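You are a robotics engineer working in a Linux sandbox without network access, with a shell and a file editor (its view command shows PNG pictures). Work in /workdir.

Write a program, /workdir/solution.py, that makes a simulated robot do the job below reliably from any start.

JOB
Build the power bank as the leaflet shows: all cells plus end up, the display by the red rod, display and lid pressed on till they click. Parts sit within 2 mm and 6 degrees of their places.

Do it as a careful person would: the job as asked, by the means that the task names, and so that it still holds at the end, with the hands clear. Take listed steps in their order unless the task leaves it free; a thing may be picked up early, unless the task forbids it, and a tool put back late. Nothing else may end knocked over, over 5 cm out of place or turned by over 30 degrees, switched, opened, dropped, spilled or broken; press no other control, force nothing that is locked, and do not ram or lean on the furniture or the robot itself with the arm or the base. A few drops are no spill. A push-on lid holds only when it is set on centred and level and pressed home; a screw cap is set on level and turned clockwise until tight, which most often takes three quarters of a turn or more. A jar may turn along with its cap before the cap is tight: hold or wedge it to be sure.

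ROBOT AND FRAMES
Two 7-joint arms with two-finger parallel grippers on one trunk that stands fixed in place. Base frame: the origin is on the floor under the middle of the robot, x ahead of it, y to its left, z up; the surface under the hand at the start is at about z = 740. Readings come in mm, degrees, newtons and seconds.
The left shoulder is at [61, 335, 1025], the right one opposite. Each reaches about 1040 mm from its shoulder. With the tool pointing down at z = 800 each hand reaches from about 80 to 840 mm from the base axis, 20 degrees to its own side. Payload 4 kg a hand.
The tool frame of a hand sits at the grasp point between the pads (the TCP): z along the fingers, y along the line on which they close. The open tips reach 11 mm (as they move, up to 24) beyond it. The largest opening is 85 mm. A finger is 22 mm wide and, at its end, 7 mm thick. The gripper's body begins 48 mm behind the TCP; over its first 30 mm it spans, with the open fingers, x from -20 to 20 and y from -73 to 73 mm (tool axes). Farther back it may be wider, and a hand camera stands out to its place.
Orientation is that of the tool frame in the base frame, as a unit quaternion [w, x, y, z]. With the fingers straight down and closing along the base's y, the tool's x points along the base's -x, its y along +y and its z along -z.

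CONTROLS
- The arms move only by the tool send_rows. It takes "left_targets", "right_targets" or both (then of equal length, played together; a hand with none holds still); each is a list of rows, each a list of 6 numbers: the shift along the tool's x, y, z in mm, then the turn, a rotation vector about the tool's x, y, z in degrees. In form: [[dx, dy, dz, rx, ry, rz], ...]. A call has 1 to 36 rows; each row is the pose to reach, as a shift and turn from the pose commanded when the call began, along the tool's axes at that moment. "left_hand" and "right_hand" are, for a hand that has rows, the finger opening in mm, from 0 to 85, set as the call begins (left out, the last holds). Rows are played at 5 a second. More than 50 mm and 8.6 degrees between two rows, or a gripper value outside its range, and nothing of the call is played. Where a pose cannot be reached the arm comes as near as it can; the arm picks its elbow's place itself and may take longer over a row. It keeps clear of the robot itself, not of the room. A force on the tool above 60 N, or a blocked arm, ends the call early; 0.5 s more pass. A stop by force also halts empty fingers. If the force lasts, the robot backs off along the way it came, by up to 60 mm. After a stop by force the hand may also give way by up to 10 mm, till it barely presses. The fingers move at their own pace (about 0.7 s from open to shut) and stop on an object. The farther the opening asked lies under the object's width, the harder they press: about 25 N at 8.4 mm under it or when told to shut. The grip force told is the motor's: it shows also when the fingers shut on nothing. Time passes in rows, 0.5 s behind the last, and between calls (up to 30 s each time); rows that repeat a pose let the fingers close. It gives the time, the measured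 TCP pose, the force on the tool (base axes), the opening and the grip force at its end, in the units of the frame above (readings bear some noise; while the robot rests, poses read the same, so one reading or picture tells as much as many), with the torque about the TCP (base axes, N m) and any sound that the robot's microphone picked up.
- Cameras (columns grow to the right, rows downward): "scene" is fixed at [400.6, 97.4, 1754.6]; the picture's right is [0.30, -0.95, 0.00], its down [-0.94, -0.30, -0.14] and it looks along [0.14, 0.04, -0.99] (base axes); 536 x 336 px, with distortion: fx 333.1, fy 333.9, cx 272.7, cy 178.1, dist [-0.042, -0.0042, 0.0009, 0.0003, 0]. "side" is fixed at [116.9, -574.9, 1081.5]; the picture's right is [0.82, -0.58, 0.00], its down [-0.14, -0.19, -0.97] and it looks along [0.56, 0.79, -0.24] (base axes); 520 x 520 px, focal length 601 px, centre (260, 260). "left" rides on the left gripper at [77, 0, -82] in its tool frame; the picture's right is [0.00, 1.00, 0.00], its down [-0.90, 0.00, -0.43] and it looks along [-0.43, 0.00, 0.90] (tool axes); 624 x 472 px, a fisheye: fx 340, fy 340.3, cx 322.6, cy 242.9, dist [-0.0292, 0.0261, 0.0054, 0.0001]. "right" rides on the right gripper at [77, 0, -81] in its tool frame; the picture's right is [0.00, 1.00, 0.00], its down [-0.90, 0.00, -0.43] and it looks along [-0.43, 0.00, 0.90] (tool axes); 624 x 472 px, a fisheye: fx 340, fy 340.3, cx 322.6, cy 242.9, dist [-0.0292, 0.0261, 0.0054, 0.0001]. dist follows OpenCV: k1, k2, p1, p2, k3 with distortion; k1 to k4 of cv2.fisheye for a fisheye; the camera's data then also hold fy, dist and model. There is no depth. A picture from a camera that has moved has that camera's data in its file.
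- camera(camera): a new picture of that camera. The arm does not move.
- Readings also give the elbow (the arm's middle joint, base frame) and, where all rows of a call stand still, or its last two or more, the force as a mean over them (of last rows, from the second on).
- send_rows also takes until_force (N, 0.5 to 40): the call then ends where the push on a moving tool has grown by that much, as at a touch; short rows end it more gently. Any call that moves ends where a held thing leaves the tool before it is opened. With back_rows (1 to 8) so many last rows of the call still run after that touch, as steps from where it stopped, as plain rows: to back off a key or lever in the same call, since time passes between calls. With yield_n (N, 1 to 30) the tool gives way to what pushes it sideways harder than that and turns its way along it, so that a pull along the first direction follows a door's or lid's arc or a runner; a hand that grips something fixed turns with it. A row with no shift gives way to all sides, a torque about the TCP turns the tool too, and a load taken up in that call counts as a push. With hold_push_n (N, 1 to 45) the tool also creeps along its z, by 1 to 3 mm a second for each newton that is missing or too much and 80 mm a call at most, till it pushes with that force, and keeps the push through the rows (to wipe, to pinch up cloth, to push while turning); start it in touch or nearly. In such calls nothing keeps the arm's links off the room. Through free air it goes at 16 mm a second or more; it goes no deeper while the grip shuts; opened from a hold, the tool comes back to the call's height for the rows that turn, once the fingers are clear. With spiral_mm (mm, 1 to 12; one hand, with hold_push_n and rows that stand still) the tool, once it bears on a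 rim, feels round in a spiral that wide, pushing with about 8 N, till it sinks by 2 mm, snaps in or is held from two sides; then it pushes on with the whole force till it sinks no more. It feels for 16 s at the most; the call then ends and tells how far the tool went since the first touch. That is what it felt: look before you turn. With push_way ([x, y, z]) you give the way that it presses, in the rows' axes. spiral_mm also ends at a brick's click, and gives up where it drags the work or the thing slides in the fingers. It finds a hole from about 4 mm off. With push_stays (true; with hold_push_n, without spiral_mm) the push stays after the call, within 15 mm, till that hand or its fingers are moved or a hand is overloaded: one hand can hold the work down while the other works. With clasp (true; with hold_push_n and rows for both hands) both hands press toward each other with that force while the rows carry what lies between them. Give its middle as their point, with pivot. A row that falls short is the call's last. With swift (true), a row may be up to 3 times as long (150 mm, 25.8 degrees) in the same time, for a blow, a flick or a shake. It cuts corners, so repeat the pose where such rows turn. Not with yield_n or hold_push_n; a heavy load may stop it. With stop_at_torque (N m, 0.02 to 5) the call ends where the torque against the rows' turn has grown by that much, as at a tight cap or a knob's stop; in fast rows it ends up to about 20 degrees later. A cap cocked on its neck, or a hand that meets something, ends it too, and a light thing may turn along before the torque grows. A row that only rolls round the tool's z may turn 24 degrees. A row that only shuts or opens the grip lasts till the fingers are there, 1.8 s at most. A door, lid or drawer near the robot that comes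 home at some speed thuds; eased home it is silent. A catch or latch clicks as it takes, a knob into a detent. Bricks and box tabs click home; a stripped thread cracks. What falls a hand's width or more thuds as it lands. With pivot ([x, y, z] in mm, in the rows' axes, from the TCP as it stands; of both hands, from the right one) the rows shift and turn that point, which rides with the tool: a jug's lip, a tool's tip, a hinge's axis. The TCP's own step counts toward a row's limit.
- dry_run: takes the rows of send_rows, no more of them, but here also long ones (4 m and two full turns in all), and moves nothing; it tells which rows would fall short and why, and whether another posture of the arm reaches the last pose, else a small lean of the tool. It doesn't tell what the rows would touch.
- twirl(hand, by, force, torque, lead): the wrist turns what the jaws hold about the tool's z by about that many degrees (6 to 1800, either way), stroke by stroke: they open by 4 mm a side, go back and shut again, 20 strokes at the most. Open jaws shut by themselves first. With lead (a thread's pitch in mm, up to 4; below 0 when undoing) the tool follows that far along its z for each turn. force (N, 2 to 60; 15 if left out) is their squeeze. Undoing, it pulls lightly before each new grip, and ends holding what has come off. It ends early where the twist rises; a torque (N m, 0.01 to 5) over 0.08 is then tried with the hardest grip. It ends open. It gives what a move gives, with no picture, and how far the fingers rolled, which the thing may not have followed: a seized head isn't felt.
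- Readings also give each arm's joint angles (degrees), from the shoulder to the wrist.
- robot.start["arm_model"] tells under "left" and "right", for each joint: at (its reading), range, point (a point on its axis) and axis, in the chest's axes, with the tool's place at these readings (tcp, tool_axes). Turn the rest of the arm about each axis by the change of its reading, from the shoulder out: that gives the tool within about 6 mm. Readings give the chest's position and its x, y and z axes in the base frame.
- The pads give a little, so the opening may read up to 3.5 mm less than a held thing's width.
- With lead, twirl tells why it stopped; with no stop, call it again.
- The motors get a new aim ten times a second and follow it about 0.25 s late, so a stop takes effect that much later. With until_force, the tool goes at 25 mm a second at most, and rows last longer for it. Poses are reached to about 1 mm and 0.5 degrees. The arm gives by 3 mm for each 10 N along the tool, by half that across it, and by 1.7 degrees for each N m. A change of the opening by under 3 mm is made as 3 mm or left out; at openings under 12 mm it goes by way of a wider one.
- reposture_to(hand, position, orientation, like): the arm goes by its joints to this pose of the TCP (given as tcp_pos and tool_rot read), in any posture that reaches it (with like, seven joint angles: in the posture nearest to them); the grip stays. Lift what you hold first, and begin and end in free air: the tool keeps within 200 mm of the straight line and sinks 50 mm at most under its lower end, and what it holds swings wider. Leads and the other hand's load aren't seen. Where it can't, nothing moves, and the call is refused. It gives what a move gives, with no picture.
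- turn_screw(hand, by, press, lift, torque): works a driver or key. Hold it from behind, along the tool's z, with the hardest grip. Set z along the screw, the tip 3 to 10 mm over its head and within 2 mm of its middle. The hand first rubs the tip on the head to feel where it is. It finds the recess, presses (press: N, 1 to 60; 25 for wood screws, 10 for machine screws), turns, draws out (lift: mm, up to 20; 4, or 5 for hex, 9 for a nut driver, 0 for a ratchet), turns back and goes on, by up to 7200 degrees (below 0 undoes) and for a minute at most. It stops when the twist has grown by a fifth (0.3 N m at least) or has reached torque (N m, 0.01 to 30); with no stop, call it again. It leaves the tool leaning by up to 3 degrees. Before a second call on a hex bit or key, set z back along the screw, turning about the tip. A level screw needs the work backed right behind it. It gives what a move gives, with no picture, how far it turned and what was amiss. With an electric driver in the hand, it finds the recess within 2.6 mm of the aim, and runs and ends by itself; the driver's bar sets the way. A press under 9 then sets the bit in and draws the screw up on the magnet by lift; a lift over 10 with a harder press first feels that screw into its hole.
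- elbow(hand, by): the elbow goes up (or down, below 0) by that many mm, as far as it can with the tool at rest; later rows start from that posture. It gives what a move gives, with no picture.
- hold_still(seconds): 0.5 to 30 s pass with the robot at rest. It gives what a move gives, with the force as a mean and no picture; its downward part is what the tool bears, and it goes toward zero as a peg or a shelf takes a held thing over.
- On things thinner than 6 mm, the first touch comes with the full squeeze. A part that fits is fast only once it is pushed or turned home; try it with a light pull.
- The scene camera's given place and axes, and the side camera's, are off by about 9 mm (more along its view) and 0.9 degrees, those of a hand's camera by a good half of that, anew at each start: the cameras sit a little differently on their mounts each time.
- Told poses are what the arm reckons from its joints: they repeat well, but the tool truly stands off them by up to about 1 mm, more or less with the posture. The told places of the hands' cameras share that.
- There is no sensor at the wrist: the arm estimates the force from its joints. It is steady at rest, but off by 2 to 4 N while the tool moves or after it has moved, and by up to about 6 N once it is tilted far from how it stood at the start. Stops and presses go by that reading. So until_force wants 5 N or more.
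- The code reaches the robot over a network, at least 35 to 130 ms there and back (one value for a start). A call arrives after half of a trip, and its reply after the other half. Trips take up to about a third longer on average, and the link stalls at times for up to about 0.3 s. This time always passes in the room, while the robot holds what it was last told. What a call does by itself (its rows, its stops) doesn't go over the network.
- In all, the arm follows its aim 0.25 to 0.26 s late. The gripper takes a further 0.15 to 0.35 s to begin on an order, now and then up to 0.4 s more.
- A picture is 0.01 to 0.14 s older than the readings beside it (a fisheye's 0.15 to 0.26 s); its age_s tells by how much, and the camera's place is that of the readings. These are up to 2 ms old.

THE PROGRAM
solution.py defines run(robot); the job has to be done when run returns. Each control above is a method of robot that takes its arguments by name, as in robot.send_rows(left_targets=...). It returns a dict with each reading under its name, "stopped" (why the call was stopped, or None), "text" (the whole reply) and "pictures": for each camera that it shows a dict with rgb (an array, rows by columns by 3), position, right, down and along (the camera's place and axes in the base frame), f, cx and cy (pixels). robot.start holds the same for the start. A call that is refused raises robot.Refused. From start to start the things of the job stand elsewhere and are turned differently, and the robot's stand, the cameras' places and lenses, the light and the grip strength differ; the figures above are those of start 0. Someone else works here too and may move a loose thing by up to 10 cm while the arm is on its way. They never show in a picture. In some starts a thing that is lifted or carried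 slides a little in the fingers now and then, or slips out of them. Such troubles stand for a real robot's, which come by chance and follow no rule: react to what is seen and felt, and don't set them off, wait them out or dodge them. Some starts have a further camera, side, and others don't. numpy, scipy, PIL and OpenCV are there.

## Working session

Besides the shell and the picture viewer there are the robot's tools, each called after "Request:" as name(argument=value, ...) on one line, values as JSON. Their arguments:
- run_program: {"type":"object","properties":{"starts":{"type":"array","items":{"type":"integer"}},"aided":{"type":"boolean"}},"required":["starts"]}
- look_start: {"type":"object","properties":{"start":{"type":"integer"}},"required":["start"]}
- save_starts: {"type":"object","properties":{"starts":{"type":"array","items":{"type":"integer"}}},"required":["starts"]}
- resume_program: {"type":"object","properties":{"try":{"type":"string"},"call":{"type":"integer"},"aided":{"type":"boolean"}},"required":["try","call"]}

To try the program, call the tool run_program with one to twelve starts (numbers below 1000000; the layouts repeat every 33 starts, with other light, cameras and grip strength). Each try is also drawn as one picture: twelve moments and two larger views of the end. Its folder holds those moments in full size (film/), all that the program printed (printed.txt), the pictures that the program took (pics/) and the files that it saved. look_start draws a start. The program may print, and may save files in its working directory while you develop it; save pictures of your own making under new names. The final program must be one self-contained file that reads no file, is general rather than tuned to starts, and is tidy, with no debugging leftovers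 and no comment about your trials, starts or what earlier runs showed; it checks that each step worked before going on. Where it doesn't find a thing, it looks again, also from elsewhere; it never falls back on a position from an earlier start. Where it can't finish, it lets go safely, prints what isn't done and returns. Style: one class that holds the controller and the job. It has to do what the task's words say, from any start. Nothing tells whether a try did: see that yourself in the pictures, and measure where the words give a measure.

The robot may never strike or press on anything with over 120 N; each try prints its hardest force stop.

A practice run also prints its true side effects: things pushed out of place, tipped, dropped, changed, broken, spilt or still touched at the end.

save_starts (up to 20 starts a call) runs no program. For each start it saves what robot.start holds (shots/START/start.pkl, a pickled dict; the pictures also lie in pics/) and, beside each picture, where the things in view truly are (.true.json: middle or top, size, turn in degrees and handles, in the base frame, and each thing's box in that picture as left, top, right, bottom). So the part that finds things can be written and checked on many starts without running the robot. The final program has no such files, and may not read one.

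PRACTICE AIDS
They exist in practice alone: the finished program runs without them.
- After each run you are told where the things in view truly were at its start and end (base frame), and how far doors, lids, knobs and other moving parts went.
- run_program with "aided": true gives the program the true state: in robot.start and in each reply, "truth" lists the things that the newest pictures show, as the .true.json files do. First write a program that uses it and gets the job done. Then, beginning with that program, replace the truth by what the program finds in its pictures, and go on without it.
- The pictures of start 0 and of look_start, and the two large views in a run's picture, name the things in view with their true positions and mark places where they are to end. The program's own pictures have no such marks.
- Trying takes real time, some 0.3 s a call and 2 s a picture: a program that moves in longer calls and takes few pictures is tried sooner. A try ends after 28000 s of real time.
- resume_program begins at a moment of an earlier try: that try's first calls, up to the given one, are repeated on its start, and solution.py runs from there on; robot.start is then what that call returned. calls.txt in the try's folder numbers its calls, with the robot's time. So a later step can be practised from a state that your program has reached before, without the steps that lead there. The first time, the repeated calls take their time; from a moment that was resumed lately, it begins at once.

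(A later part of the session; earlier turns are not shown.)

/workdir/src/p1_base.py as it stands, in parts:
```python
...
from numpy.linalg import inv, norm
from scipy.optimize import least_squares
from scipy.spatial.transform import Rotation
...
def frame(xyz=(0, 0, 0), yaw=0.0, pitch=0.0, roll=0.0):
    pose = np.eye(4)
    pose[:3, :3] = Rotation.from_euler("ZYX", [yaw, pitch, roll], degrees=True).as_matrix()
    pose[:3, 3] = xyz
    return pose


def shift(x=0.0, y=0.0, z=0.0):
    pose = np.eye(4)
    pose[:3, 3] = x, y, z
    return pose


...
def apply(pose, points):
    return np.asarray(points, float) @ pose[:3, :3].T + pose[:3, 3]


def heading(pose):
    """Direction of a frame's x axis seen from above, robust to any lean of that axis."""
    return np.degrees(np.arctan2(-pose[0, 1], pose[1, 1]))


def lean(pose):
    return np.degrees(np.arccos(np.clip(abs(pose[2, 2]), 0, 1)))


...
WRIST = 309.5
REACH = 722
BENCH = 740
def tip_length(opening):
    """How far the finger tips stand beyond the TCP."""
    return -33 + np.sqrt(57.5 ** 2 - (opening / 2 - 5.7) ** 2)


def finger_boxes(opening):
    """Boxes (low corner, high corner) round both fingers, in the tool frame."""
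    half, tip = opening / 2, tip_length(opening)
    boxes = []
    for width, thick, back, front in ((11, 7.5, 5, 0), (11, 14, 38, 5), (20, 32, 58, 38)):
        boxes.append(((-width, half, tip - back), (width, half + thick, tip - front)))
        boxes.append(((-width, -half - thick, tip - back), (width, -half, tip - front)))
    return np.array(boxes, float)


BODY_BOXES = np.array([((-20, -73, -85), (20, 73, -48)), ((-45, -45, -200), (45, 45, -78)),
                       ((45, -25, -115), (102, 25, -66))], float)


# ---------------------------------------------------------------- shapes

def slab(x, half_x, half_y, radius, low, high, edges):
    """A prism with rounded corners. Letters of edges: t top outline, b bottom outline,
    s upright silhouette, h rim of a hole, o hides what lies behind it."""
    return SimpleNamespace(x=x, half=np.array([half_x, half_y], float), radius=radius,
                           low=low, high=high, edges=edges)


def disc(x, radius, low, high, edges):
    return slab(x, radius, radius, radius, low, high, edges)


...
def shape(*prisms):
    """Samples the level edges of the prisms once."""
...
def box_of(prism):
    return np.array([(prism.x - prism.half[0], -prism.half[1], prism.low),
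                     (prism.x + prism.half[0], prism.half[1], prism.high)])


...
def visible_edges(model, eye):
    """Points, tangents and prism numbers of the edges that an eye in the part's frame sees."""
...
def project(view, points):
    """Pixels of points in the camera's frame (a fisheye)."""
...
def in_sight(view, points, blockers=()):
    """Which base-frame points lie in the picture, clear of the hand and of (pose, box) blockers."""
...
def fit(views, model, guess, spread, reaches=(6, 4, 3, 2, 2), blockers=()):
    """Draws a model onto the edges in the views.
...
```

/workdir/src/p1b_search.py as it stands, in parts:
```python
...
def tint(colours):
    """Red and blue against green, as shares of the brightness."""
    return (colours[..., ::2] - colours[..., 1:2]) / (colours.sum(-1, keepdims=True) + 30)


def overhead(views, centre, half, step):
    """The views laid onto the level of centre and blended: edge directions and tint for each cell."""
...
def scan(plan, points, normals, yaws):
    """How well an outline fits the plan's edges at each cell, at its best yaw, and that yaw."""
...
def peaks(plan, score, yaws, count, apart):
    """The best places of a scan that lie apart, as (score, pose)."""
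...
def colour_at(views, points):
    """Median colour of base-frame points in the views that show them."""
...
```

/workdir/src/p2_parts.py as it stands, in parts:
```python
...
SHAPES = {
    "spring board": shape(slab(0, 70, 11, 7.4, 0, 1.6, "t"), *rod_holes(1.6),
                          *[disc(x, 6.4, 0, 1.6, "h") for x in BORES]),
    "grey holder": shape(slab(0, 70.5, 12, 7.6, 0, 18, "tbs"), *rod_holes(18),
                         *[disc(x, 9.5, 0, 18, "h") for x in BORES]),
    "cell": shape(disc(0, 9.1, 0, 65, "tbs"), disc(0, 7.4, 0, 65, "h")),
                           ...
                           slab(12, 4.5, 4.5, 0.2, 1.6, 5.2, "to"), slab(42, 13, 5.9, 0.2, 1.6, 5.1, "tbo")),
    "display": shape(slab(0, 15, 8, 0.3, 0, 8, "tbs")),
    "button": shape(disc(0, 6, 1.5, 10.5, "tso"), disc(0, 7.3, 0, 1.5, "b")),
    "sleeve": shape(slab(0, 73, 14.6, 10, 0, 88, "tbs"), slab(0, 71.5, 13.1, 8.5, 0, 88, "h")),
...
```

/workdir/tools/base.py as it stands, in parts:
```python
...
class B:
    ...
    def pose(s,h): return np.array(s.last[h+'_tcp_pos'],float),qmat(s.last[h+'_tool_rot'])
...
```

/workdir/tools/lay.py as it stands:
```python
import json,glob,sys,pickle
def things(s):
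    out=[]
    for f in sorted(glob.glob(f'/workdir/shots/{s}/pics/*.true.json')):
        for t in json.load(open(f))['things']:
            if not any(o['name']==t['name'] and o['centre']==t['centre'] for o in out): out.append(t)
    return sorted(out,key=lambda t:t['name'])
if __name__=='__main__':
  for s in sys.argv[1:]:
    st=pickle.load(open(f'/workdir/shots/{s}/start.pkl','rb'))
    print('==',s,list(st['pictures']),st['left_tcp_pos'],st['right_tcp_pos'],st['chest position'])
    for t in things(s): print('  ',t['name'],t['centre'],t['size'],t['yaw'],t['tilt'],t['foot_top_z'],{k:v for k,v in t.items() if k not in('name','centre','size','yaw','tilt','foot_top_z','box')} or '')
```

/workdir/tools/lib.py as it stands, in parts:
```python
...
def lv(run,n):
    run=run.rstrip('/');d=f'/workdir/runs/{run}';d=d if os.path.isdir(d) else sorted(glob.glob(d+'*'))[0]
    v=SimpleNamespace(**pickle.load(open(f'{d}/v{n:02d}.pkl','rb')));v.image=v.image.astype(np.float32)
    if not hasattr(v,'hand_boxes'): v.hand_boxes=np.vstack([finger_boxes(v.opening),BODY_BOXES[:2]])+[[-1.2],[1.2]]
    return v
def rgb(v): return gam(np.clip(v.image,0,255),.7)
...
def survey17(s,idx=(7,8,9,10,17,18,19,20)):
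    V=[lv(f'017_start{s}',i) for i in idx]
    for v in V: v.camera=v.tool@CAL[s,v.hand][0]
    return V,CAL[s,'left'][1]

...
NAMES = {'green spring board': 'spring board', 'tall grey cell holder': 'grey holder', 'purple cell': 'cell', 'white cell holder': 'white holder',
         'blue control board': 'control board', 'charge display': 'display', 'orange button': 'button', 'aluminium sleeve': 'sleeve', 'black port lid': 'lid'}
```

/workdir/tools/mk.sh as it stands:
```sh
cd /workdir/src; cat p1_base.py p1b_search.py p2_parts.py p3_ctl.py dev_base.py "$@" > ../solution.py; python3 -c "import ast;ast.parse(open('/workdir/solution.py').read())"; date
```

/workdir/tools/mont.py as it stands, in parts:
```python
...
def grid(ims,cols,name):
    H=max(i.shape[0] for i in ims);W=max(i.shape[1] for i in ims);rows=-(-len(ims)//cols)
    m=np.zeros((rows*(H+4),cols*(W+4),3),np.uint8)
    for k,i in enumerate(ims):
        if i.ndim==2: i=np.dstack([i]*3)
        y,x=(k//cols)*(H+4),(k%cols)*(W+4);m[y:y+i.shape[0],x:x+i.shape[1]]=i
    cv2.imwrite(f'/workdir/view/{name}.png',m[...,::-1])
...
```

```bash
cd /workdir/src; python3 - <<'E'
s=open('p2_parts.py').read()
s=s.replace('''    "display": shape(slab(0, 15, 8, 0.3, 0, 8, "tbs")),
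''','''    "display": shape(slab(0, 15, 8, 0.3, 0, 8, "bs"), slab(0, 14.25, 7.15, 0.2, 0, 8, "h"),
                     slab(-1.2, 10.75, 4.65, 0.2, 0, 8, "h"), slab(10.4, 1, 1.85, 0.2, 0, 8, "h"),
                     *[slab(x, 1.85, 2.65, 0.2, 0, 8, "h") for x in (-8.25, -3.65, 0.9, 5.5)]),
''')
open('p2_parts.py','w').write(s)
E
cd ../tools; cat > det.py <<'E'
from lib import *
def resting(model,pitch=0,roll=0):
    body=model.prisms[0];turn=frame(pitch=pitch,roll=roll)@shift(z=-body.high/2)
    corners=apply(turn,list(itertools.product(*box_of(body).T)))
    return shift(z=-min(corners[:,2].min(),apply(turn,(0,0,0))[2]))@turn
def body_points(model):
    b=box_of(model.prisms[0]);return np.array(list(itertools.product(*[np.linspace(l,h,n+2)[1:-1] for l,h,n in zip(*b,(15,5,3))])))
def best_views(views,point,count=4):
    c=[v for v in views if in_sight(v,point[None])[0]]
    return sorted(c,key=lambda v:norm(v.camera[:3,3]-point))[:count]
def cands(V,kind,rest,floors,centre,half,step,count,yaws):
    model=SHAPES[kind]
    P,T,_=visible_edges(model,apply(inv(rest),(0,0,1e4)));P=apply(rest,P);T=T@rest[:3,:3].T
    level=np.median(P[:,2]);k=(abs(P[:,2]-level)<4)&(abs(T[:,2])<.5);out=[]
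    for z in floors:
        plan=overhead(V,(*centre,z+level),half,step)
        out+=[(sc,p@shift(z=-level)@rest) for sc,p in peaks(plan,*scan(plan,P[k,:2],T[k][:,[1,0]]*(1,-1),yaws),count,12 if yaws==[0] or kind=='display' else 25)]
    return sorted(out,key=lambda o:-o[0])
if __name__=='__main__':
  for s in map(int,sys.argv[2:]):
    V,J=survey17(s);T=things(s);t0=time.time();c=J[:2,3]+(20,0)
    for kind in sys.argv[1].split(','):
        model=SHAPES[kind];tr=[t for t in T if NAMES.get(t['name'])==kind]
        rnd=kind in('cell','button')
        C=cands(V,kind,np.eye(4),[753] if kind=='spring board' else [745],c,(250,430),1.5,25 if rnd else 6,[0] if rnd else range(0,360 if kind in('lid','control board') else 180,4 if kind!='display' else 10))
        good=[];bad=[]
        for rank,(sc,p) in enumerate(C):
            if norm(p[:2,3]-J[:2,3])<25: continue
            mid=apply(p,(0,0,model.prisms[0].high/2));W=best_views(V,mid,3)
            if not W: continue
            f=fit(W,model,p,(4,4,5,8,4,4) if not rnd else (3,3,4,1,1,.1),(6,4,3,3,2,2))
            sc2=np.mean([fit([v],model,f.pose,(1,1,.5,.3,.3,.5),(2,2)).score for v in W])
            col=colour_at(W,apply(f.pose,body_points(model)));mid=apply(f.pose,(0,0,model.prisms[0].high/2))
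            d=min(norm(mid[:2]-t['centre'][:2]) for t in tr)
            txt=f"#{rank} {sc:.2f} {f.score:.2f} {sc2:.2f} t{tint(col)} b{col.mean():.0f} z{f.pose[2,3]:.1f} l{lean(f.pose):.0f}"
            (good if d<5 else bad).append((sc2,txt))
        print(s,kind[:5],'n',len(good),'/',len(tr),'tilt',max(t['tilt'] for t in tr),min(good)[1] if good else '-','| BAD',max(bad)[1] if bad else '')
E
time python3 det.py "spring board,grey holder,white holder,control board,sleeve,lid" 1 9 10 22 32
```

```text
1 sprin n 1 / 1 tilt 0 #0 0.58 0.71 0.72 t[-0.1  -0.16] b98 z753.3 l1 | BAD #3 0.38 0.49 0.49 t[-0.05 -0.1 ] b113 z753.5 l1
1 grey  n 1 / 1 tilt 0 #0 0.65 0.70 0.72 t[-0.01 -0.04] b52 z745.8 l1 | BAD #3 0.39 0.46 0.47 t[ 0.   -0.02] b85 z745.3 l1
1 white n 1 / 1 tilt 0 #0 0.66 0.69 0.71 t[ 0.03 -0.04] b224 z747.2 l9 | BAD #1 0.51 0.46 0.46 t[-0.11 -0.16] b96 z743.0 l11
1 contr n 1 / 1 tilt 0 #0 0.69 0.75 0.79 t[-0.09  0.16] b98 z745.1 l1 | BAD #2 0.43 0.56 0.58 t[-0.08 -0.14] b99 z748.8 l4
1 sleev n 1 / 1 tilt 0 #0 0.85 0.43 0.48 t[-0.05 -0.08] b27 z744.4 l2 | BAD #2 0.57 0.29 0.37 t[-0.06 -0.07] b171 z745.8 l2
1 lid n 1 / 1 tilt 0 #0 0.66 0.62 0.64 t[ 0.02 -0.03] b64 z744.4 l4 | BAD #3 0.44 0.45 0.48 t[-0.09 -0.11] b104 z748.0 l12
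9 sprin n 1 / 1 tilt 0 #0 0.64 0.71 0.75 t[-0.21 -0.18] b71 z753.2 l3 | BAD #3 0.38 0.69 0.70 t[-0.2  -0.18] b66 z752.5 l0
9 grey  n 1 / 1 tilt 0 #0 0.60 0.83 0.84 t[-0.06 -0.04] b69 z746.6 l0 | BAD #2 0.40 0.57 0.57 t[-0.01 -0.01] b96 z746.5 l0
9 white n 1 / 1 tilt 0 #0 0.58 0.65 0.71 t[ 0.   -0.01] b235 z746.6 l10 | BAD #5 0.35 0.43 0.47 t[ 0.   -0.01] b229 z746.0 l9
9 contr n 1 / 1 tilt 9 #5 0.35 0.66 0.66 t[-0.09  0.2 ] b62 z746.0 l3 | BAD #0 0.45 0.49 0.53 t[-0.21 -0.18] b70 z750.4 l4
9 sleev n 1 / 1 tilt 0 #0 0.80 0.59 0.70 t[-0.08 -0.05] b114 z745.2 l0 | BAD #2 0.48 0.44 0.48 t[-0.09 -0.05] b116 z745.8 l1
9 lid n 1 / 1 tilt 0 #0 0.61 0.69 0.72 t[-0.01 -0.01] b80 z744.0 l6 | BAD #4 0.35 0.48 0.49 t[-0.01 -0.01] b84 z743.9 l6
10 sprin n 1 / 1 tilt 0 #0 0.56 0.72 0.77 t[-0.01 -0.09] b115 z753.5 l1 | BAD #3 0.37 0.61 0.65 t[-0.02 -0.07] b131 z753.5 l1
10 grey  n 1 / 1 tilt 0 #0 0.61 0.85 0.88 t[-0.05 -0.05] b68 z746.7 l1 | BAD #2 0.40 0.57 0.59 t[-0.01 -0.01] b101 z746.8 l1
10 white n 1 / 1 tilt 0 #0 0.57 0.71 0.75 t[ 0.   -0.01] b245 z746.9 l8 | BAD #4 0.35 0.45 0.46 t[ 0.   -0.01] b243 z746.8 l9
10 contr n 1 / 1 tilt 0 #0 0.58 0.77 0.78 t[-0.03  0.12] b120 z745.5 l1 | BAD #1 0.49 0.59 0.62 t[-0.04 -0.11] b110 z749.5 l6
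10 sleev n 1 / 1 tilt 0 #0 0.78 0.65 0.68 t[-0.07 -0.06] b75 z745.8 l0 | BAD #3 0.52 0.37 0.38 t[-0.08 -0.05] b123 z746.0 l1
10 lid n 1 / 1 tilt 6 #0 0.66 0.73 0.74 t[-0. -0.] b91 z745.1 l6 | BAD #1 0.46 0.44 0.48 t[-0.07 -0.11] b105 z743.9 l19
22 sprin n 1 / 1 tilt 0 #0 0.58 0.66 0.68 t[-0.14 -0.16] b91 z753.3 l1 | BAD #3 0.38 0.67 0.67 t[-0.07  0.16] b98 z745.2 l2
22 grey  n 1 / 1 tilt 0 #0 0.67 0.86 0.88 t[-0.01 -0.03] b60 z745.6 l1 | BAD #1 0.43 0.58 0.59 t[-0.01 -0.02] b112 z745.3 l1
22 white n 1 / 1 tilt 0 #0 0.62 0.83 0.83 t[ 0. -0.] b254 z745.7 l1 | BAD #2 0.45 0.53 0.59 t[-0.01 -0.03] b62 z743.5 l13
22 contr n 1 / 1 tilt 0 #0 0.68 0.85 0.85 t[-0.07  0.17] b98 z745.4 l1 | BAD #1 0.43 0.57 0.60 t[-0.14 -0.17] b90 z750.8 l2
22 sleev n 1 / 1 tilt 0 #0 0.58 0.63 0.65 t[-0.02 -0.03] b95 z744.9 l0 | BAD #2 0.49 0.47 0.49 t[-0.03 -0.04] b98 z744.8 l0
22 lid n 1 / 1 tilt 7 #0 0.64 0.73 0.75 t[ 0.   -0.02] b82 z745.7 l6 | BAD #2 0.42 0.47 0.49 t[ 0. -0.] b254 z745.6 l1
32 sprin n 1 / 1 tilt 0 #0 0.57 0.74 0.75 t[-0.19 -0.19] b63 z753.5 l0 | BAD #4 0.35 0.67 0.66 t[-0.21 -0.21] b52 z752.9 l2
32 grey  n 1 / 1 tilt 0 #0 0.67 0.73 0.74 t[-0.01 -0.04] b51 z745.3 l0 | BAD #3 0.41 0.50 0.51 t[-0.01 -0.03] b73 z744.9 l1
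32 white n 1 / 1 tilt 0 #0 0.64 0.79 0.80 t[ 0.01 -0.04] b212 z745.6 l1 | BAD #4 0.37 0.59 0.58 t[ 0.01 -0.04] b208 z749.6 l16
32 contr n 1 / 1 tilt 0 #0 0.71 0.75 0.77 t[-0.08  0.14] b63 z744.9 l1 | BAD #5 0.39 0.41 0.49 t[ 0.01 -0.03] b110 z744.2 l2
32 sleev n 1 / 1 tilt 0 #0 0.77 0.57 0.64 t[-0.06 -0.06] b94 z744.3 l0 | BAD #2 0.50 0.38 0.43 t[-0.06 -0.07] b97 z745.4 l3
32 lid n 1 / 1 tilt 7 #0 0.64 0.66 0.69 t[-0.01 -0.03] b65 z745.9 l7 | BAD #4 0.43 0.43 0.43 t[-0.08  0.12] b72 z744.9 l27
real	0m58.793s
user	0m58.459s
sys	0m1.004s
```

```bash
cd /workdir/tools; time python3 det.py "cell" 1 2 3 7 8 9 10 13 22 26 29 32;  python3 det.py "button" 1 2 3 7 8 9 10 13 22 26 29 32;  python3 det.py "display" 1 2 3 7 8 9 10 13 22 26 29 32
```

```text
1 cell n 5 / 6 tilt 90 #2 0.67 0.58 0.61 t[0.06 0.13] b95 z745.7 l1 | BAD #15 0.39 0.34 0.37 t[-0.09 -0.1 ] b115 z748.2 l1
2 cell n 5 / 6 tilt 90 #0 0.76 0.64 0.63 t[0.08 0.15] b82 z745.7 l1 | BAD #24 0.33 0.33 0.38 t[ 0.02 -0.09] b97 z745.0 l1
3 cell n 6 / 6 tilt 0 #2 0.74 0.57 0.57 t[0.08 0.16] b93 z746.1 l1 | BAD #19 0.40 0.33 0.33 t[-0.06 -0.08] b98 z751.4 l1
7 cell n 6 / 6 tilt 0 #0 0.74 0.52 0.55 t[0.1  0.16] b99 z745.6 l0 | BAD #24 0.38 0.32 0.32 t[-0.07 -0.07] b100 z743.6 l0
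8 cell n 6 / 6 tilt 0 #1 0.71 0.53 0.57 t[0.08 0.15] b123 z745.2 l1 | BAD #6 0.60 0.34 0.35 t[-0.08 -0.07] b136 z749.3 l3
9 cell n 6 / 6 tilt 0 #0 0.79 0.58 0.58 t[0.08 0.17] b86 z745.8 l1 | BAD #16 0.42 0.32 0.33 t[-0.05 -0.04] b104 z747.1 l1
10 cell n 6 / 6 tilt 0 #0 0.72 0.59 0.61 t[0.05 0.14] b102 z745.5 l0 | BAD #20 0.34 0.38 0.40 t[-0.   -0.06] b145 z745.0 l1
13 cell n 6 / 6 tilt 0 #1 0.74 0.62 0.63 t[0.08 0.13] b112 z745.9 l1 | BAD #9 0.57 0.35 0.35 t[-0.04 -0.07] b101 z749.2 l2
22 cell n 6 / 6 tilt 0 #1 0.68 0.64 0.67 t[0.08 0.18] b129 z745.0 l1 | BAD #6 0.61 0.37 0.39 t[-0.06 -0.06] b134 z745.3 l2
26 cell n 6 / 6 tilt 0 #0 0.78 0.60 0.62 t[0.12 0.17] b82 z746.0 l1 | BAD #11 0.49 0.31 0.32 t[-0.07 -0.09] b96 z747.0 l2
29 cell n 5 / 6 tilt 90 #0 0.79 0.48 0.54 t[0.05 0.13] b96 z745.3 l0 | BAD #12 0.54 0.30 0.31 t[-0.03 -0.04] b104 z737.8 l1
32 cell n 5 / 6 tilt 90 #0 0.76 0.57 0.56 t[0.06 0.11] b77 z746.1 l2 | BAD #9 0.46 0.31 0.36 t[-0.   -0.03] b100 z745.1 l1
1 butto n 1 / 1 tilt 0 #4 0.62 0.61 0.64 t[ 0.21 -0.19] b135 z746.0 l0 | BAD #23 0.38 0.62 0.63 t[-0.04  0.02] b109 z743.2 l0
2 butto n 1 / 1 tilt 0 #8 0.44 0.73 0.74 t[ 0.2  -0.19] b108 z740.5 l0 | BAD #2 0.58 0.55 0.56 t[ 0.01 -0.07] b108 z747.0 l0
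3 butto n 1 / 1 tilt 0 #2 0.76 0.63 0.62 t[ 0.25 -0.18] b112 z746.5 l0 | BAD #0 0.78 0.57 0.58 t[ 0.03 -0.08] b111 z744.4 l0
7 butto n 0 / 1 tilt 0 - | BAD #6 0.59 0.48 0.49 t[-0.04 -0.07] b63 z745.8 l0
8 butto n 1 / 1 tilt 0 #9 0.50 0.55 0.63 t[ 0.14 -0.15] b143 z746.1 l0 | BAD #5 0.65 0.57 0.62 t[-0.01 -0.08] b105 z743.7 l0
9 butto n 1 / 1 tilt 0 #6 0.54 0.63 0.63 t[ 0.21 -0.17] b130 z745.4 l0 | BAD #2 0.75 0.66 0.67 t[ 0.  -0.1] b100 z745.1 l0
10 butto n 1 / 1 tilt 0 #10 0.41 0.63 0.63 t[ 0.18 -0.17] b148 z739.8 l0 | BAD #18 0.35 0.64 0.63 t[-0.04  0.02] b116 z743.2 l0
13 butto n 1 / 1 tilt 0 #8 0.53 0.53 0.55 t[ 0.23 -0.16] b133 z746.7 l0 | BAD #7 0.54 0.55 0.55 t[ 0.02 -0.09] b117 z743.6 l0
22 butto n 1 / 1 tilt 0 #5 0.62 0.64 0.66 t[ 0.18 -0.18] b138 z745.4 l0 | BAD #17 0.41 0.66 0.66 t[-0.05  0.02] b96 z743.8 l0
26 butto n 1 / 1 tilt 0 #6 0.57 0.68 0.69 t[ 0.21 -0.18] b126 z746.6 l0 | BAD #0 0.76 0.61 0.62 t[ 0.01 -0.11] b97 z746.2 l0
29 butto n 1 / 1 tilt 0 #9 0.55 0.72 0.74 t[ 0.15 -0.18] b126 z745.7 l0 | BAD #3 0.65 0.48 0.55 t[-0.01 -0.05] b128 z742.6 l0
32 butto n 0 / 1 tilt 96 - | BAD #2 0.76 0.60 0.61 t[-0.03 -0.05] b44 z746.1 l0
1 displ n 1 / 1 tilt 0 #0 0.39 0.73 0.73 t[-0.04  0.01] b102 z746.1 l6 | BAD #3 0.28 0.32 0.32 t[ 0.   -0.02] b57 z746.1 l2
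2 displ n 1 / 1 tilt 0 #0 0.34 0.64 0.65 t[-0.03  0.  ] b79 z747.4 l7 | BAD #1 0.32 0.45 0.46 t[0.01 0.01] b67 z745.3 l9
3 displ n 1 / 1 tilt 0 #0 0.35 0.62 0.64 t[-0.04 -0.01] b81 z745.9 l10 | BAD #1 0.34 0.37 0.38 t[-0.01  0.05] b50 z744.2 l7
7 displ n 0 / 1 tilt 0 - | BAD #3 0.22 0.33 0.32 t[ 0.02 -0.04] b65 z746.4 l3
8 displ n 1 / 1 tilt 0 #1 0.34 0.59 0.59 t[-0.06  0.  ] b76 z745.4 l10 | BAD #3 0.29 0.35 0.35 t[-0.07 -0.07] b112 z746.9 l2
9 displ n 0 / 1 tilt 0 - | BAD #1 0.26 0.29 0.30 t[-0.01 -0.  ] b60 z741.4 l3
10 displ n 1 / 1 tilt 0 #0 0.37 0.70 0.70 t[-0.04  0.02] b105 z746.3 l3 | BAD #2 0.31 0.36 0.35 t[-0.   -0.01] b78 z746.5 l19
13 displ n 1 / 1 tilt 0 #0 0.37 0.69 0.69 t[-0.03  0.01] b93 z745.8 l4 | BAD #4 0.23 0.38 0.42 t[-0.05  0.14] b76 z745.2 l3
22 displ n 1 / 1 tilt 0 #0 0.36 0.63 0.63 t[-0.06  0.01] b87 z746.2 l4 | BAD #1 0.34 0.37 0.38 t[-0.02  0.01] b66 z744.4 l20
26 displ n 0 / 1 tilt 0 - | BAD #2 0.20 0.38 0.38 t[ 0.   -0.05] b82 z747.3 l12
29 displ n 0 / 1 tilt 0 - | BAD #0 0.34 0.32 0.32 t[-0.02  0.  ] b55 z743.3 l13
32 displ n 0 / 1 tilt 0 - | BAD #4 0.21 0.29 0.31 t[ 0.01 -0.02] b62 z743.6 l6
real	0m17.617s
user	0m17.549s
sys	0m0.440s
```

```bash
cd /workdir/tools; cat > t.py <<'E'
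from lib import *
def mosaic(V,J,z,x0,x1,y0,y1,s):
    x,y=np.meshgrid(np.arange(x0*s,x1*s)/s,np.arange(y1*s,y0*s,-1)/s);G=apply(J,np.dstack([x,y,0*x+z]));best=np.zeros(x.shape);out=np.zeros(x.shape+(3,),np.uint8)
    for v in V:
        r=v.camera[:3,3]-G;w=r[...,2]/norm(r,axis=-1)*in_sight(v,G.reshape(-1,3)).reshape(x.shape)
        im=cv2.remap(rgb(v),project(v,apply(inv(v.camera),G)).astype(np.float32),None,cv2.INTER_CUBIC);m=w>best;out[m]=im[m];best=np.maximum(best,w)
    for k in range(-(-x0//50)*50,x1,50):
        out[::4,int((k-x0)*s)]=(255,0,0);cv2.putText(out,str(k),(int((k-x0)*s),12),0,.4,(255,0,0))
    for k in range(-(-y0//50)*50,y1,50):
        out[int((y1-k)*s)-1,::4]=(255,0,0);cv2.putText(out,str(k),(0,int((y1-k)*s)),0,.4,(255,0,0))
    return out
ims=[]
for s in (3,22):
    V,J=survey17(s,[7,8,9,10,17,18,19,20,11,12]);ims.append(mosaic(V,J,-10.5 if s==3 else -16.5,-560,420,-170,300,1.5))
grid(ims,1,'a')
E
python3 t.py
```

```text
(no output)
```

View /workdir/view/a.png

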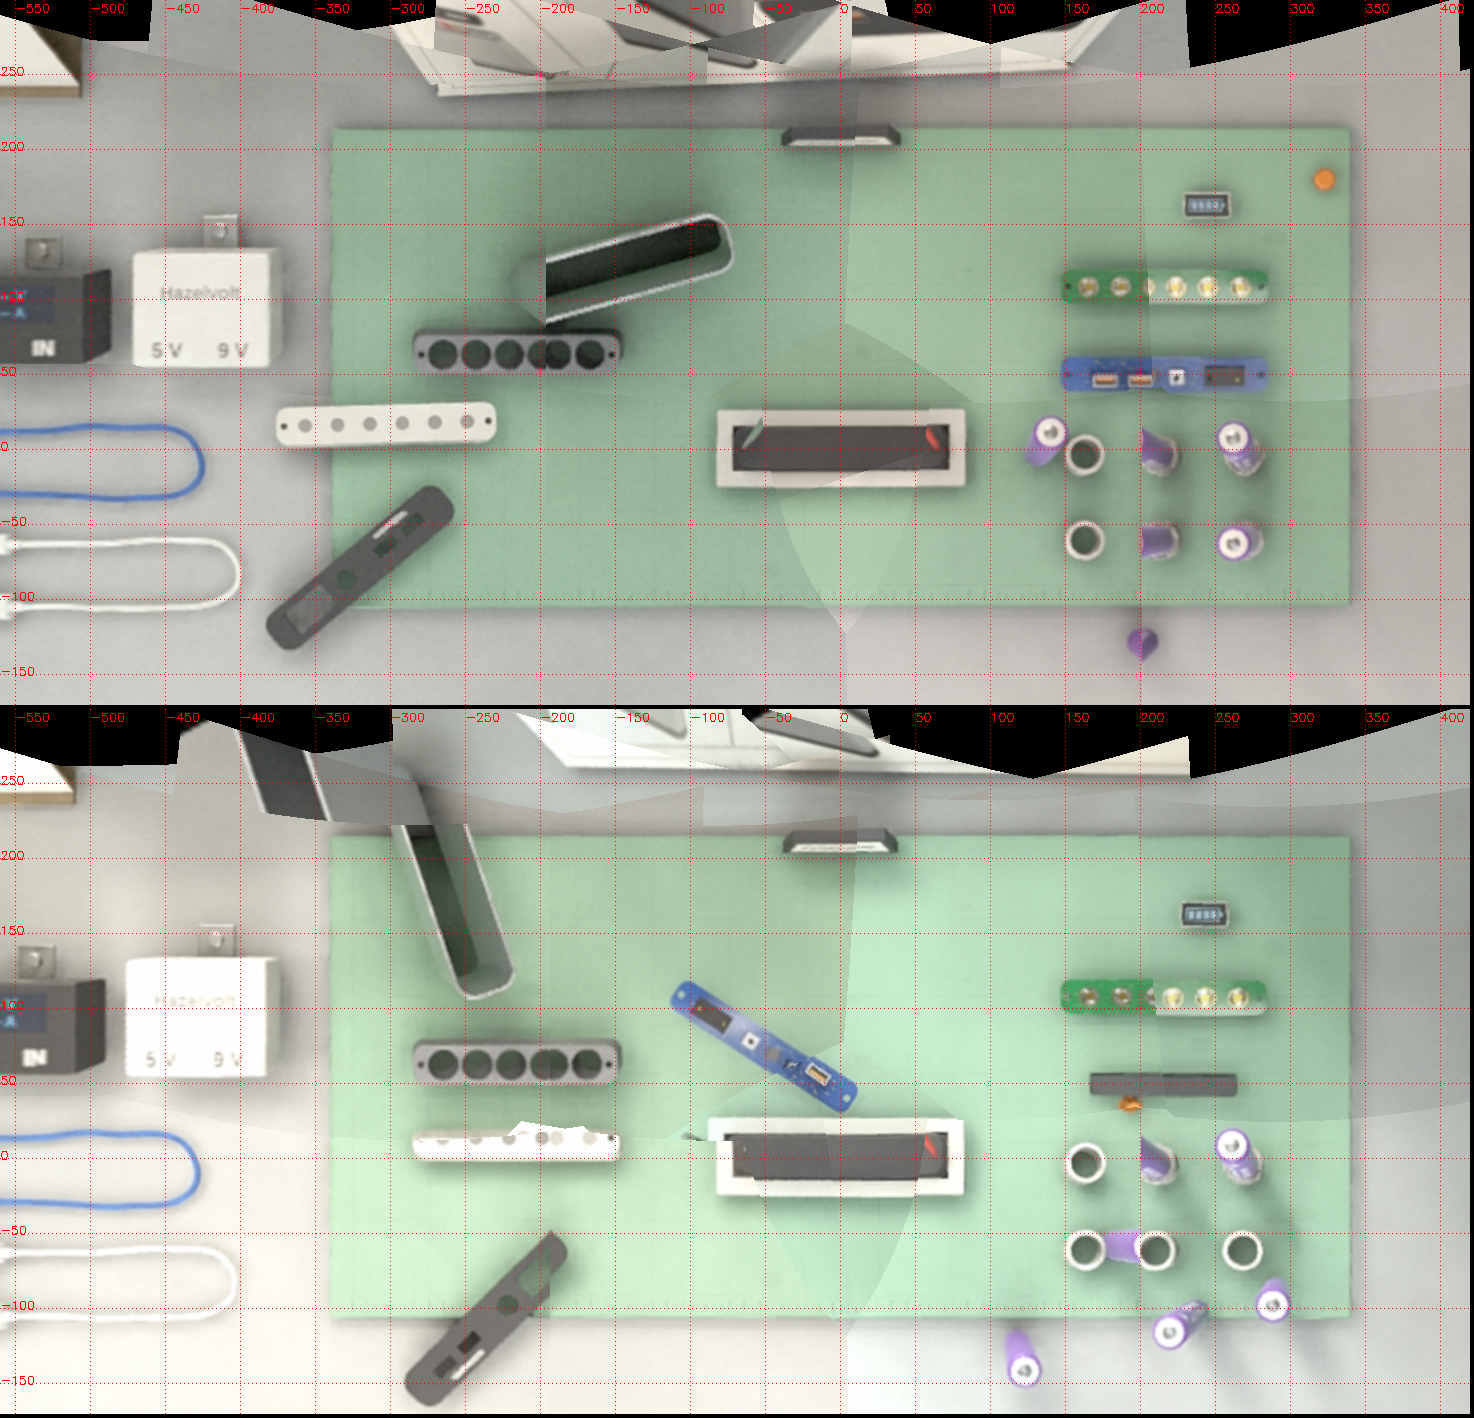

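```bash
cd /workdir; df -h . | tail -1; du -sh runs; ls runs/015_start0/pics | head; ls runs/017_start1 | tr '\n' ' '; ls runs/017_start1/pics | head -5; grep -h "left the tool" -r runs/*/log.txt | head -2 | cut -c1-330; tail -3 runs/015_start0/calls.txt | cut -c1-300; cat runs/015_start0/text.txt | head -20 | cut -c1-250
```

```text
/dev/vda        252G  2.9G   79G   4% /
1.3G	runs
353_left.json
353_left.png
356_left.json
356_left.png
357_left.json
357_left.png
368_left.json
368_left.png
369_left.json
369_left.png
calls.txt film film.png log.txt meta.pkl pics printed.txt solution.py v00.pkl v01.pkl v02.pkl v03.pkl v04.pkl v05.pkl v06.pkl v07.pkl v08.pkl v09.pkl v10.pkl v11.pkl v12.pkl v13.pkl v14.pkl v15.pkl v16.pkl v17.pkl v18.pkl v19.pkl v20.pkl 000_left.json
000_left.png
000_right.json
000_right.png
000_scene.json
  mv left [550.1  -0.1 948.9] err [ 78.1   44.9  -42.5    0.16   0.33 -27.74] stopped in row 9 (left hand): the held thing left the tool; the commanded pose is now the measured one F [-0.1, 0.1, -0.5] [0.01, 0.05, 0.13] o 0.0 20.1 
343 535.5 s hold_still
344 535.6 s camera
345 535.7 s cameracat: runs/015_start0/text.txt: No such file or directory
```

```bash
cd /workdir/src; cat > p2_parts.py <<'E'


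# ---------------------------------------------------------------- the bench, in the jig's frame

TABLE, MAT, CEILING = -16.5, -10.5, 106
ROD = 65.5
BORES = 20.8 * np.arange(-2.5, 3)

JIG_FRAME = [slab(0, 83, 24.6, 2.5, -10, 0, "t"), slab(0, 73.1, 14.6, 0.2, -5, 0, "h")]
RODS = [disc(x, 1.55, 4, 82, "s") for x in (-ROD, ROD)]
JIG = shape(*JIG_FRAME, *RODS)
RISERS = [(shift(y=110), slab(215, 50, 6.5, 0, MAT, -3.5)), (shift(y=52), slab(215, 50, 6.5, 0, MAT, -3.5))]
GROUND = [(shift(), slab(0, 2000, 2000, 0, -60, TABLE)), (shift(y=55), slab(0, 340, 160, 0, -60, MAT)), *RISERS]
FIXTURES = [
    (shift(), JIG_FRAME[0]), (shift(), slab(0, 71.5, 13.1, 8.5, 0, 4.2)),
    *[(shift(), disc(x, 2.5, 0, 85)) for x in (-ROD, ROD)],
    *[(shift(y=y), disc(x, 13.2, MAT, 0)) for x in (160, 215, 270) for y in (-5, -60)],   # cell rings
    (shift(y=209), slab(0, 40, 9, 0, MAT, 23)),                                           # sign
    (frame((0, 232, TABLE), roll=-28) @ shift(y=10), slab(0, 300, 10, 0, 0, 320)),        # leaflet
    (shift(y=105), slab(-520, 150, 55, 0, TABLE, 20)),                                    # charger
    (shift(y=-45), slab(-550, 152, 68, 0, TABLE, -11))]                                   # cables


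def ground_height(points):
    heights = np.full(len(points), TABLE)
    for pose, prism in GROUND:
        heights[(np.abs(points[:, :2] - pose[:2, 3] - (prism.x, 0)) <= prism.half).all(1)] = prism.high
    return heights


def settled(spot, half):
    """The ways in which a flat foot of that half size can come to rest at a spot, as poses."""
    foot = np.array(list(itertools.product(np.linspace(-1, 1, 29), np.linspace(-1, 1, 9), [0]))) * (*half, 1)
    heights = ground_height(apply(frame(spot[:3, 3], heading(spot)), foot))
    planes = {(heights[0], 0, 0)}
    if np.ptp(heights):
        planes = {tuple(linprog((1, x, y), -np.c_[np.ones(len(foot)), foot[:, :2]], -heights,
                                bounds=(None, None)).x.round(3))
                  for x, y in np.array([(0.08, 0), (-0.08, 0), (0, 0.3), (0, -0.3)]) * half}
    return [frame((*spot[:2, 3], z), heading(spot), -np.degrees(along), np.degrees(across))
            for z, along, across in planes]


def solids(obstacles):
    """Packs (pose, prism) pairs into arrays."""
    return SimpleNamespace(
        centres=np.array([apply(pose, box_of(prism).mean(0)) for pose, prism in obstacles]),
        axes=np.array([pose[:3, :3].T for pose, _ in obstacles]),
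        cores=np.array([(*(prism.half - prism.radius), (prism.high - prism.low) / 2) for _, prism in obstacles]),
        radii=np.array([prism.radius for _, prism in obstacles]))


def clearance(pose, boxes, packed):
    """Least gap between boxes that ride with the pose and the solids, by separating axes."""
    own = np.broadcast_to(pose[:3, :3].T, packed.axes.shape)
    crossed = np.cross(packed.axes[:, :, None], own[:, None]).reshape(-1, 9, 3) + (0, 0, 1e-6)
    axes = np.concatenate([packed.axes, own, crossed / norm(crossed, axis=2, keepdims=True)], 1)
    shares = np.abs(axes @ packed.axes.transpose(0, 2, 1))
    theirs = (shares * packed.cores[:, None]).sum(2) + packed.radii[:, None] * norm(shares[..., :2], axis=2)
    ours = np.abs(axes @ pose[:3, :3]) @ (boxes[:, 1] - boxes[:, 0]).T / 2
    apart = np.abs(axes @ apply(pose, boxes.mean(1)).T - axes @ packed.centres[..., None])
    return (apart - ours - theirs[..., None]).max(1).min()


# ---------------------------------------------------------------- the parts

def rod_holes(z):
    return [disc(x, 2.1, 0, z, "h") for x in (-ROD, ROD)]


def resting(body, pitch=0, roll=0):
    """A way to lie: the part's pose over the middle of its foot, and the foot's half size."""
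    turn = frame(pitch=pitch, roll=roll) @ shift(z=-body.high / 2)
    spans = np.abs(turn[:3, :3]) @ (*body.half, body.high / 2)
    foot = np.maximum(spans[:2] - (0.3, 0.95 if abs(pitch) == 90 else 0) * np.array(body.radius), 0.5)
    return SimpleNamespace(pose=shift(z=spans[2]) @ turn, foot=foot, upright=not (pitch or roll))


def kind_of(name, prisms, colour, width, tip, lying=(), **changes):
    """A kind of part.

    colour is its tint; width and tip tell how wide it is in the grip and at which of its heights
    the finger tips end; grip and offsets are the usual and the other places of the grip along it;
    yaws the sides from which it can be taken; directed tells that its two ends differ; max_tilt is
    the most that the hand may lean while it fits the part; lying lists other ways to lie.
    """
    traits = dict(grip=0, offsets=(0, -18, 18, -36, 36), yaws=(0, 180), directed=False, max_tilt=30)
    body = prisms[0]
    return SimpleNamespace(
        name=name, model=shape(*prisms), body=body, colour=colour, width=width, tip=tip,
        solids=[body] + [prism for prism in prisms[1:] if "o" in prism.edges],
        rests=[resting(body, *angles) for angles in ((), *lying)], **{**traits, **changes})


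NEUTRAL = (-0.02, -0.03)
ALL_ROUND = range(0, 360, 15)
SPRING_BOARD = kind_of(
    "spring board", [slab(0, 70, 11, 7.4, 0, 1.6, "t"), *rod_holes(1.6), *[disc(x, 6.4, 0, 1.6, "h") for x in BORES]],
    (-0.11, -0.15), 22, -3.5)
GREY_HOLDER = kind_of(
    "grey holder", [slab(0, 70.5, 12, 7.6, 0, 18, "tbs"), *rod_holes(18), *[disc(x, 9.5, 0, 18, "h") for x in BORES]],
    NEUTRAL, 24, 5)
CELL = kind_of(
    "cell", [disc(0, 9.1, 0, 65, "tbs"), disc(0, 7.4, 0, 65, "h")],
    (0.08, 0.15), 18.2, 42, [(90, 0)], yaws=ALL_ROUND, offsets=(0,))
WHITE_HOLDER = kind_of(
    "white holder", [slab(0, 70.5, 12, 7.55, 0, 12, "tbs"), *rod_holes(12), *[disc(x, 4.5, 0, 12, "h") for x in BORES]],
    NEUTRAL, 24, 2)
CONTROL_BOARD = kind_of(
    "control board", [slab(0, 70, 11, 7.4, 0, 1.6, "t"), *rod_holes(1.6),
                      *[slab(x, 7.4, 3.7, 0.2, 1.6, 13.3, "to") for x in (-44, -22)],
                      slab(12, 4.5, 4.5, 0.2, 1.6, 5.2, "to"), slab(42, 13, 5.9, 0.2, 1.6, 5.1, "tbo")],
    (-0.07, 0.16), 7.4, 3.5, grip=-33, offsets=(0, -11, 11), directed=True)
DISPLAY = kind_of(
    "display", [slab(0, 15, 8, 0.3, 0, 8, "bs"), slab(0, 14.25, 7.15, 0.2, 0, 8, "h"),
                slab(-1.2, 10.75, 4.65, 0.2, 0, 8, "h"), slab(10.4, 1, 1.85, 0.2, 0, 8, "h"),
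                *[slab(x, 1.85, 2.65, 0.2, 0, 8, "h") for x in (-8.25, -3.65, 0.9, 5.5)]],
    (-0.04, 0), 16, 1.5, offsets=(0, -8, 8), directed=True, max_tilt=15)
BUTTON = kind_of(
    "button", [disc(0, 6, 1.5, 10.5, "tso"), disc(0, 7.3, 0, 1.5, "b")],
    (0.2, -0.17), 12, 2.5, [(96, 0)], yaws=ALL_ROUND, offsets=(0, -6, 6), max_tilt=15)
SLEEVE = kind_of(
    "sleeve", [slab(0, 73, 14.6, 10, 0, 88, "tbs"), slab(0, 71.5, 13.1, 8.5, 0, 88, "h")],
    (-0.05, -0.05), 29.2, 63, [(0, 90)])
LID = kind_of(
    "lid", [slab(0, 73, 14.55, 10.2, 6.5, 9, "tbo"), *[slab(x, 8, 4.2, 0.2, 0, 9, "h") for x in (-44, -22)],
            disc(12, 6.8, 0, 9, "h"), slab(42, 15.8, 8.6, 0.2, 0, 9, "h")],
    NEUTRAL, 29, 4.5, offsets=(0, -18, 18), directed=True, max_tilt=0)


def step_of(kind, x, z, entry, on=None, drop=0, press=None):
    """A step of the leaflet: the part's seat in the jig, the height at which it first meets the
    stack, the part that it is aligned with, how far it slides down by itself, where it is pressed."""
    return SimpleNamespace(kind=kind, pose=shift(x, 0, z), entry=entry, on=on, drop=drop, press=press)


STEPS = [
    step_of(SPRING_BOARD, 0, 4.2, 84, drop=5),
    step_of(GREY_HOLDER, 0, 5.9, 84),
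    *[step_of(CELL, x, 8.8, 24, on=GREY_HOLDER) for x in BORES],
    step_of(WHITE_HOLDER, 0, 64, 84),
    step_of(CONTROL_BOARD, 0, 75.7, 84),
    step_of(DISPLAY, 42, 81, 84, on=CONTROL_BOARD, press=0),
    step_of(BUTTON, 12, 80.7, 85, on=CONTROL_BOARD),
    step_of(SLEEVE, 0, 0, 86, on=CONTROL_BOARD),
    step_of(LID, 0, 83.5, 90, on=SLEEVE, press=-7)]
E
python3 - <<'E'
s=open('/workdir/src/p1_base.py').read()
s=s.replace("import least_squares","import least_squares, linprog")
s=s.replace("def slab(x, half_x, half_y, radius, low, high, edges):","def slab(x, half_x, half_y, radius, low, high, edges=\"\"):")
s=s.replace("def disc(x, radius, low, high, edges):","def disc(x, radius, low, high, edges=\"\"):")
s=s.replace("REACH = 722","UPPER_ARM, FOREARM, REACH = 420.8, 314.3, 718")
s=s.replace('''def finger_boxes(opening):
    """Boxes (low corner, high corner) round both fingers, in the tool frame."""
    half, tip = opening / 2, tip_length(opening)
    boxes = []
''','''def hand_boxes(opening):
    """Boxes (low corner, high corner) round the camera, the body and both fingers, in the tool frame."""
    half, tip = opening / 2, tip_length(opening)
    boxes = [((45, -25, -115), (102, 25, -66)), ((-45, -45, -200), (45, 45, -78)), ((-20, -73, -85), (20, 73, -48))]
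''')
s=s.replace('''

BODY_BOXES = np.array([((-20, -73, -85), (20, 73, -48)), ((-45, -45, -200), (45, 45, -78)),
                       ((45, -25, -115), (102, 25, -66))], float)
''','')
open('/workdir/src/p1_base.py','w').write(s)
s=open('/workdir/tools/lib.py').read()
s=s.replace("np.vstack([finger_boxes(v.opening),BODY_BOXES[:2]])","hand_boxes(v.opening)[1:]")
open('/workdir/tools/lib.py','w').write(s)
E
grep -n "def hand_boxes" -A16 p1_base.py
```

```text
77:def hand_boxes(opening):
78-    """Boxes (low corner, high corner) round the camera, the body and both fingers, in the tool frame."""
79-    half, tip = opening / 2, tip_length(opening)
80-    boxes = [((45, -25, -115), (102, 25, -66)), ((-45, -45, -200), (45, 45, -78)), ((-20, -73, -85), (20, 73, -48))]
81-    for width, thick, back, front in ((11, 7.5, 5, 0), (11, 14, 38, 5), (20, 32, 58, 38)):
82-        boxes.append(((-width, half, tip - back), (width, half + thick, tip - front)))
83-        boxes.append(((-width, -half - thick, tip - back), (width, -half, tip - front)))
84-    return np.array(boxes, float)
85-
86-
87-# ---------------------------------------------------------------- shapes
88-
89-def slab(x, half_x, half_y, radius, low, high, edges=""):
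90-    """A prism with rounded corners. Letters of edges: t top outline, b bottom outline,
91-    s upright silhouette, h rim of a hole, o hides what lies behind it."""
92-    return SimpleNamespace(x=x, half=np.array([half_x, half_y], float), radius=radius,
93-                           low=low, high=high, edges=edges)
```

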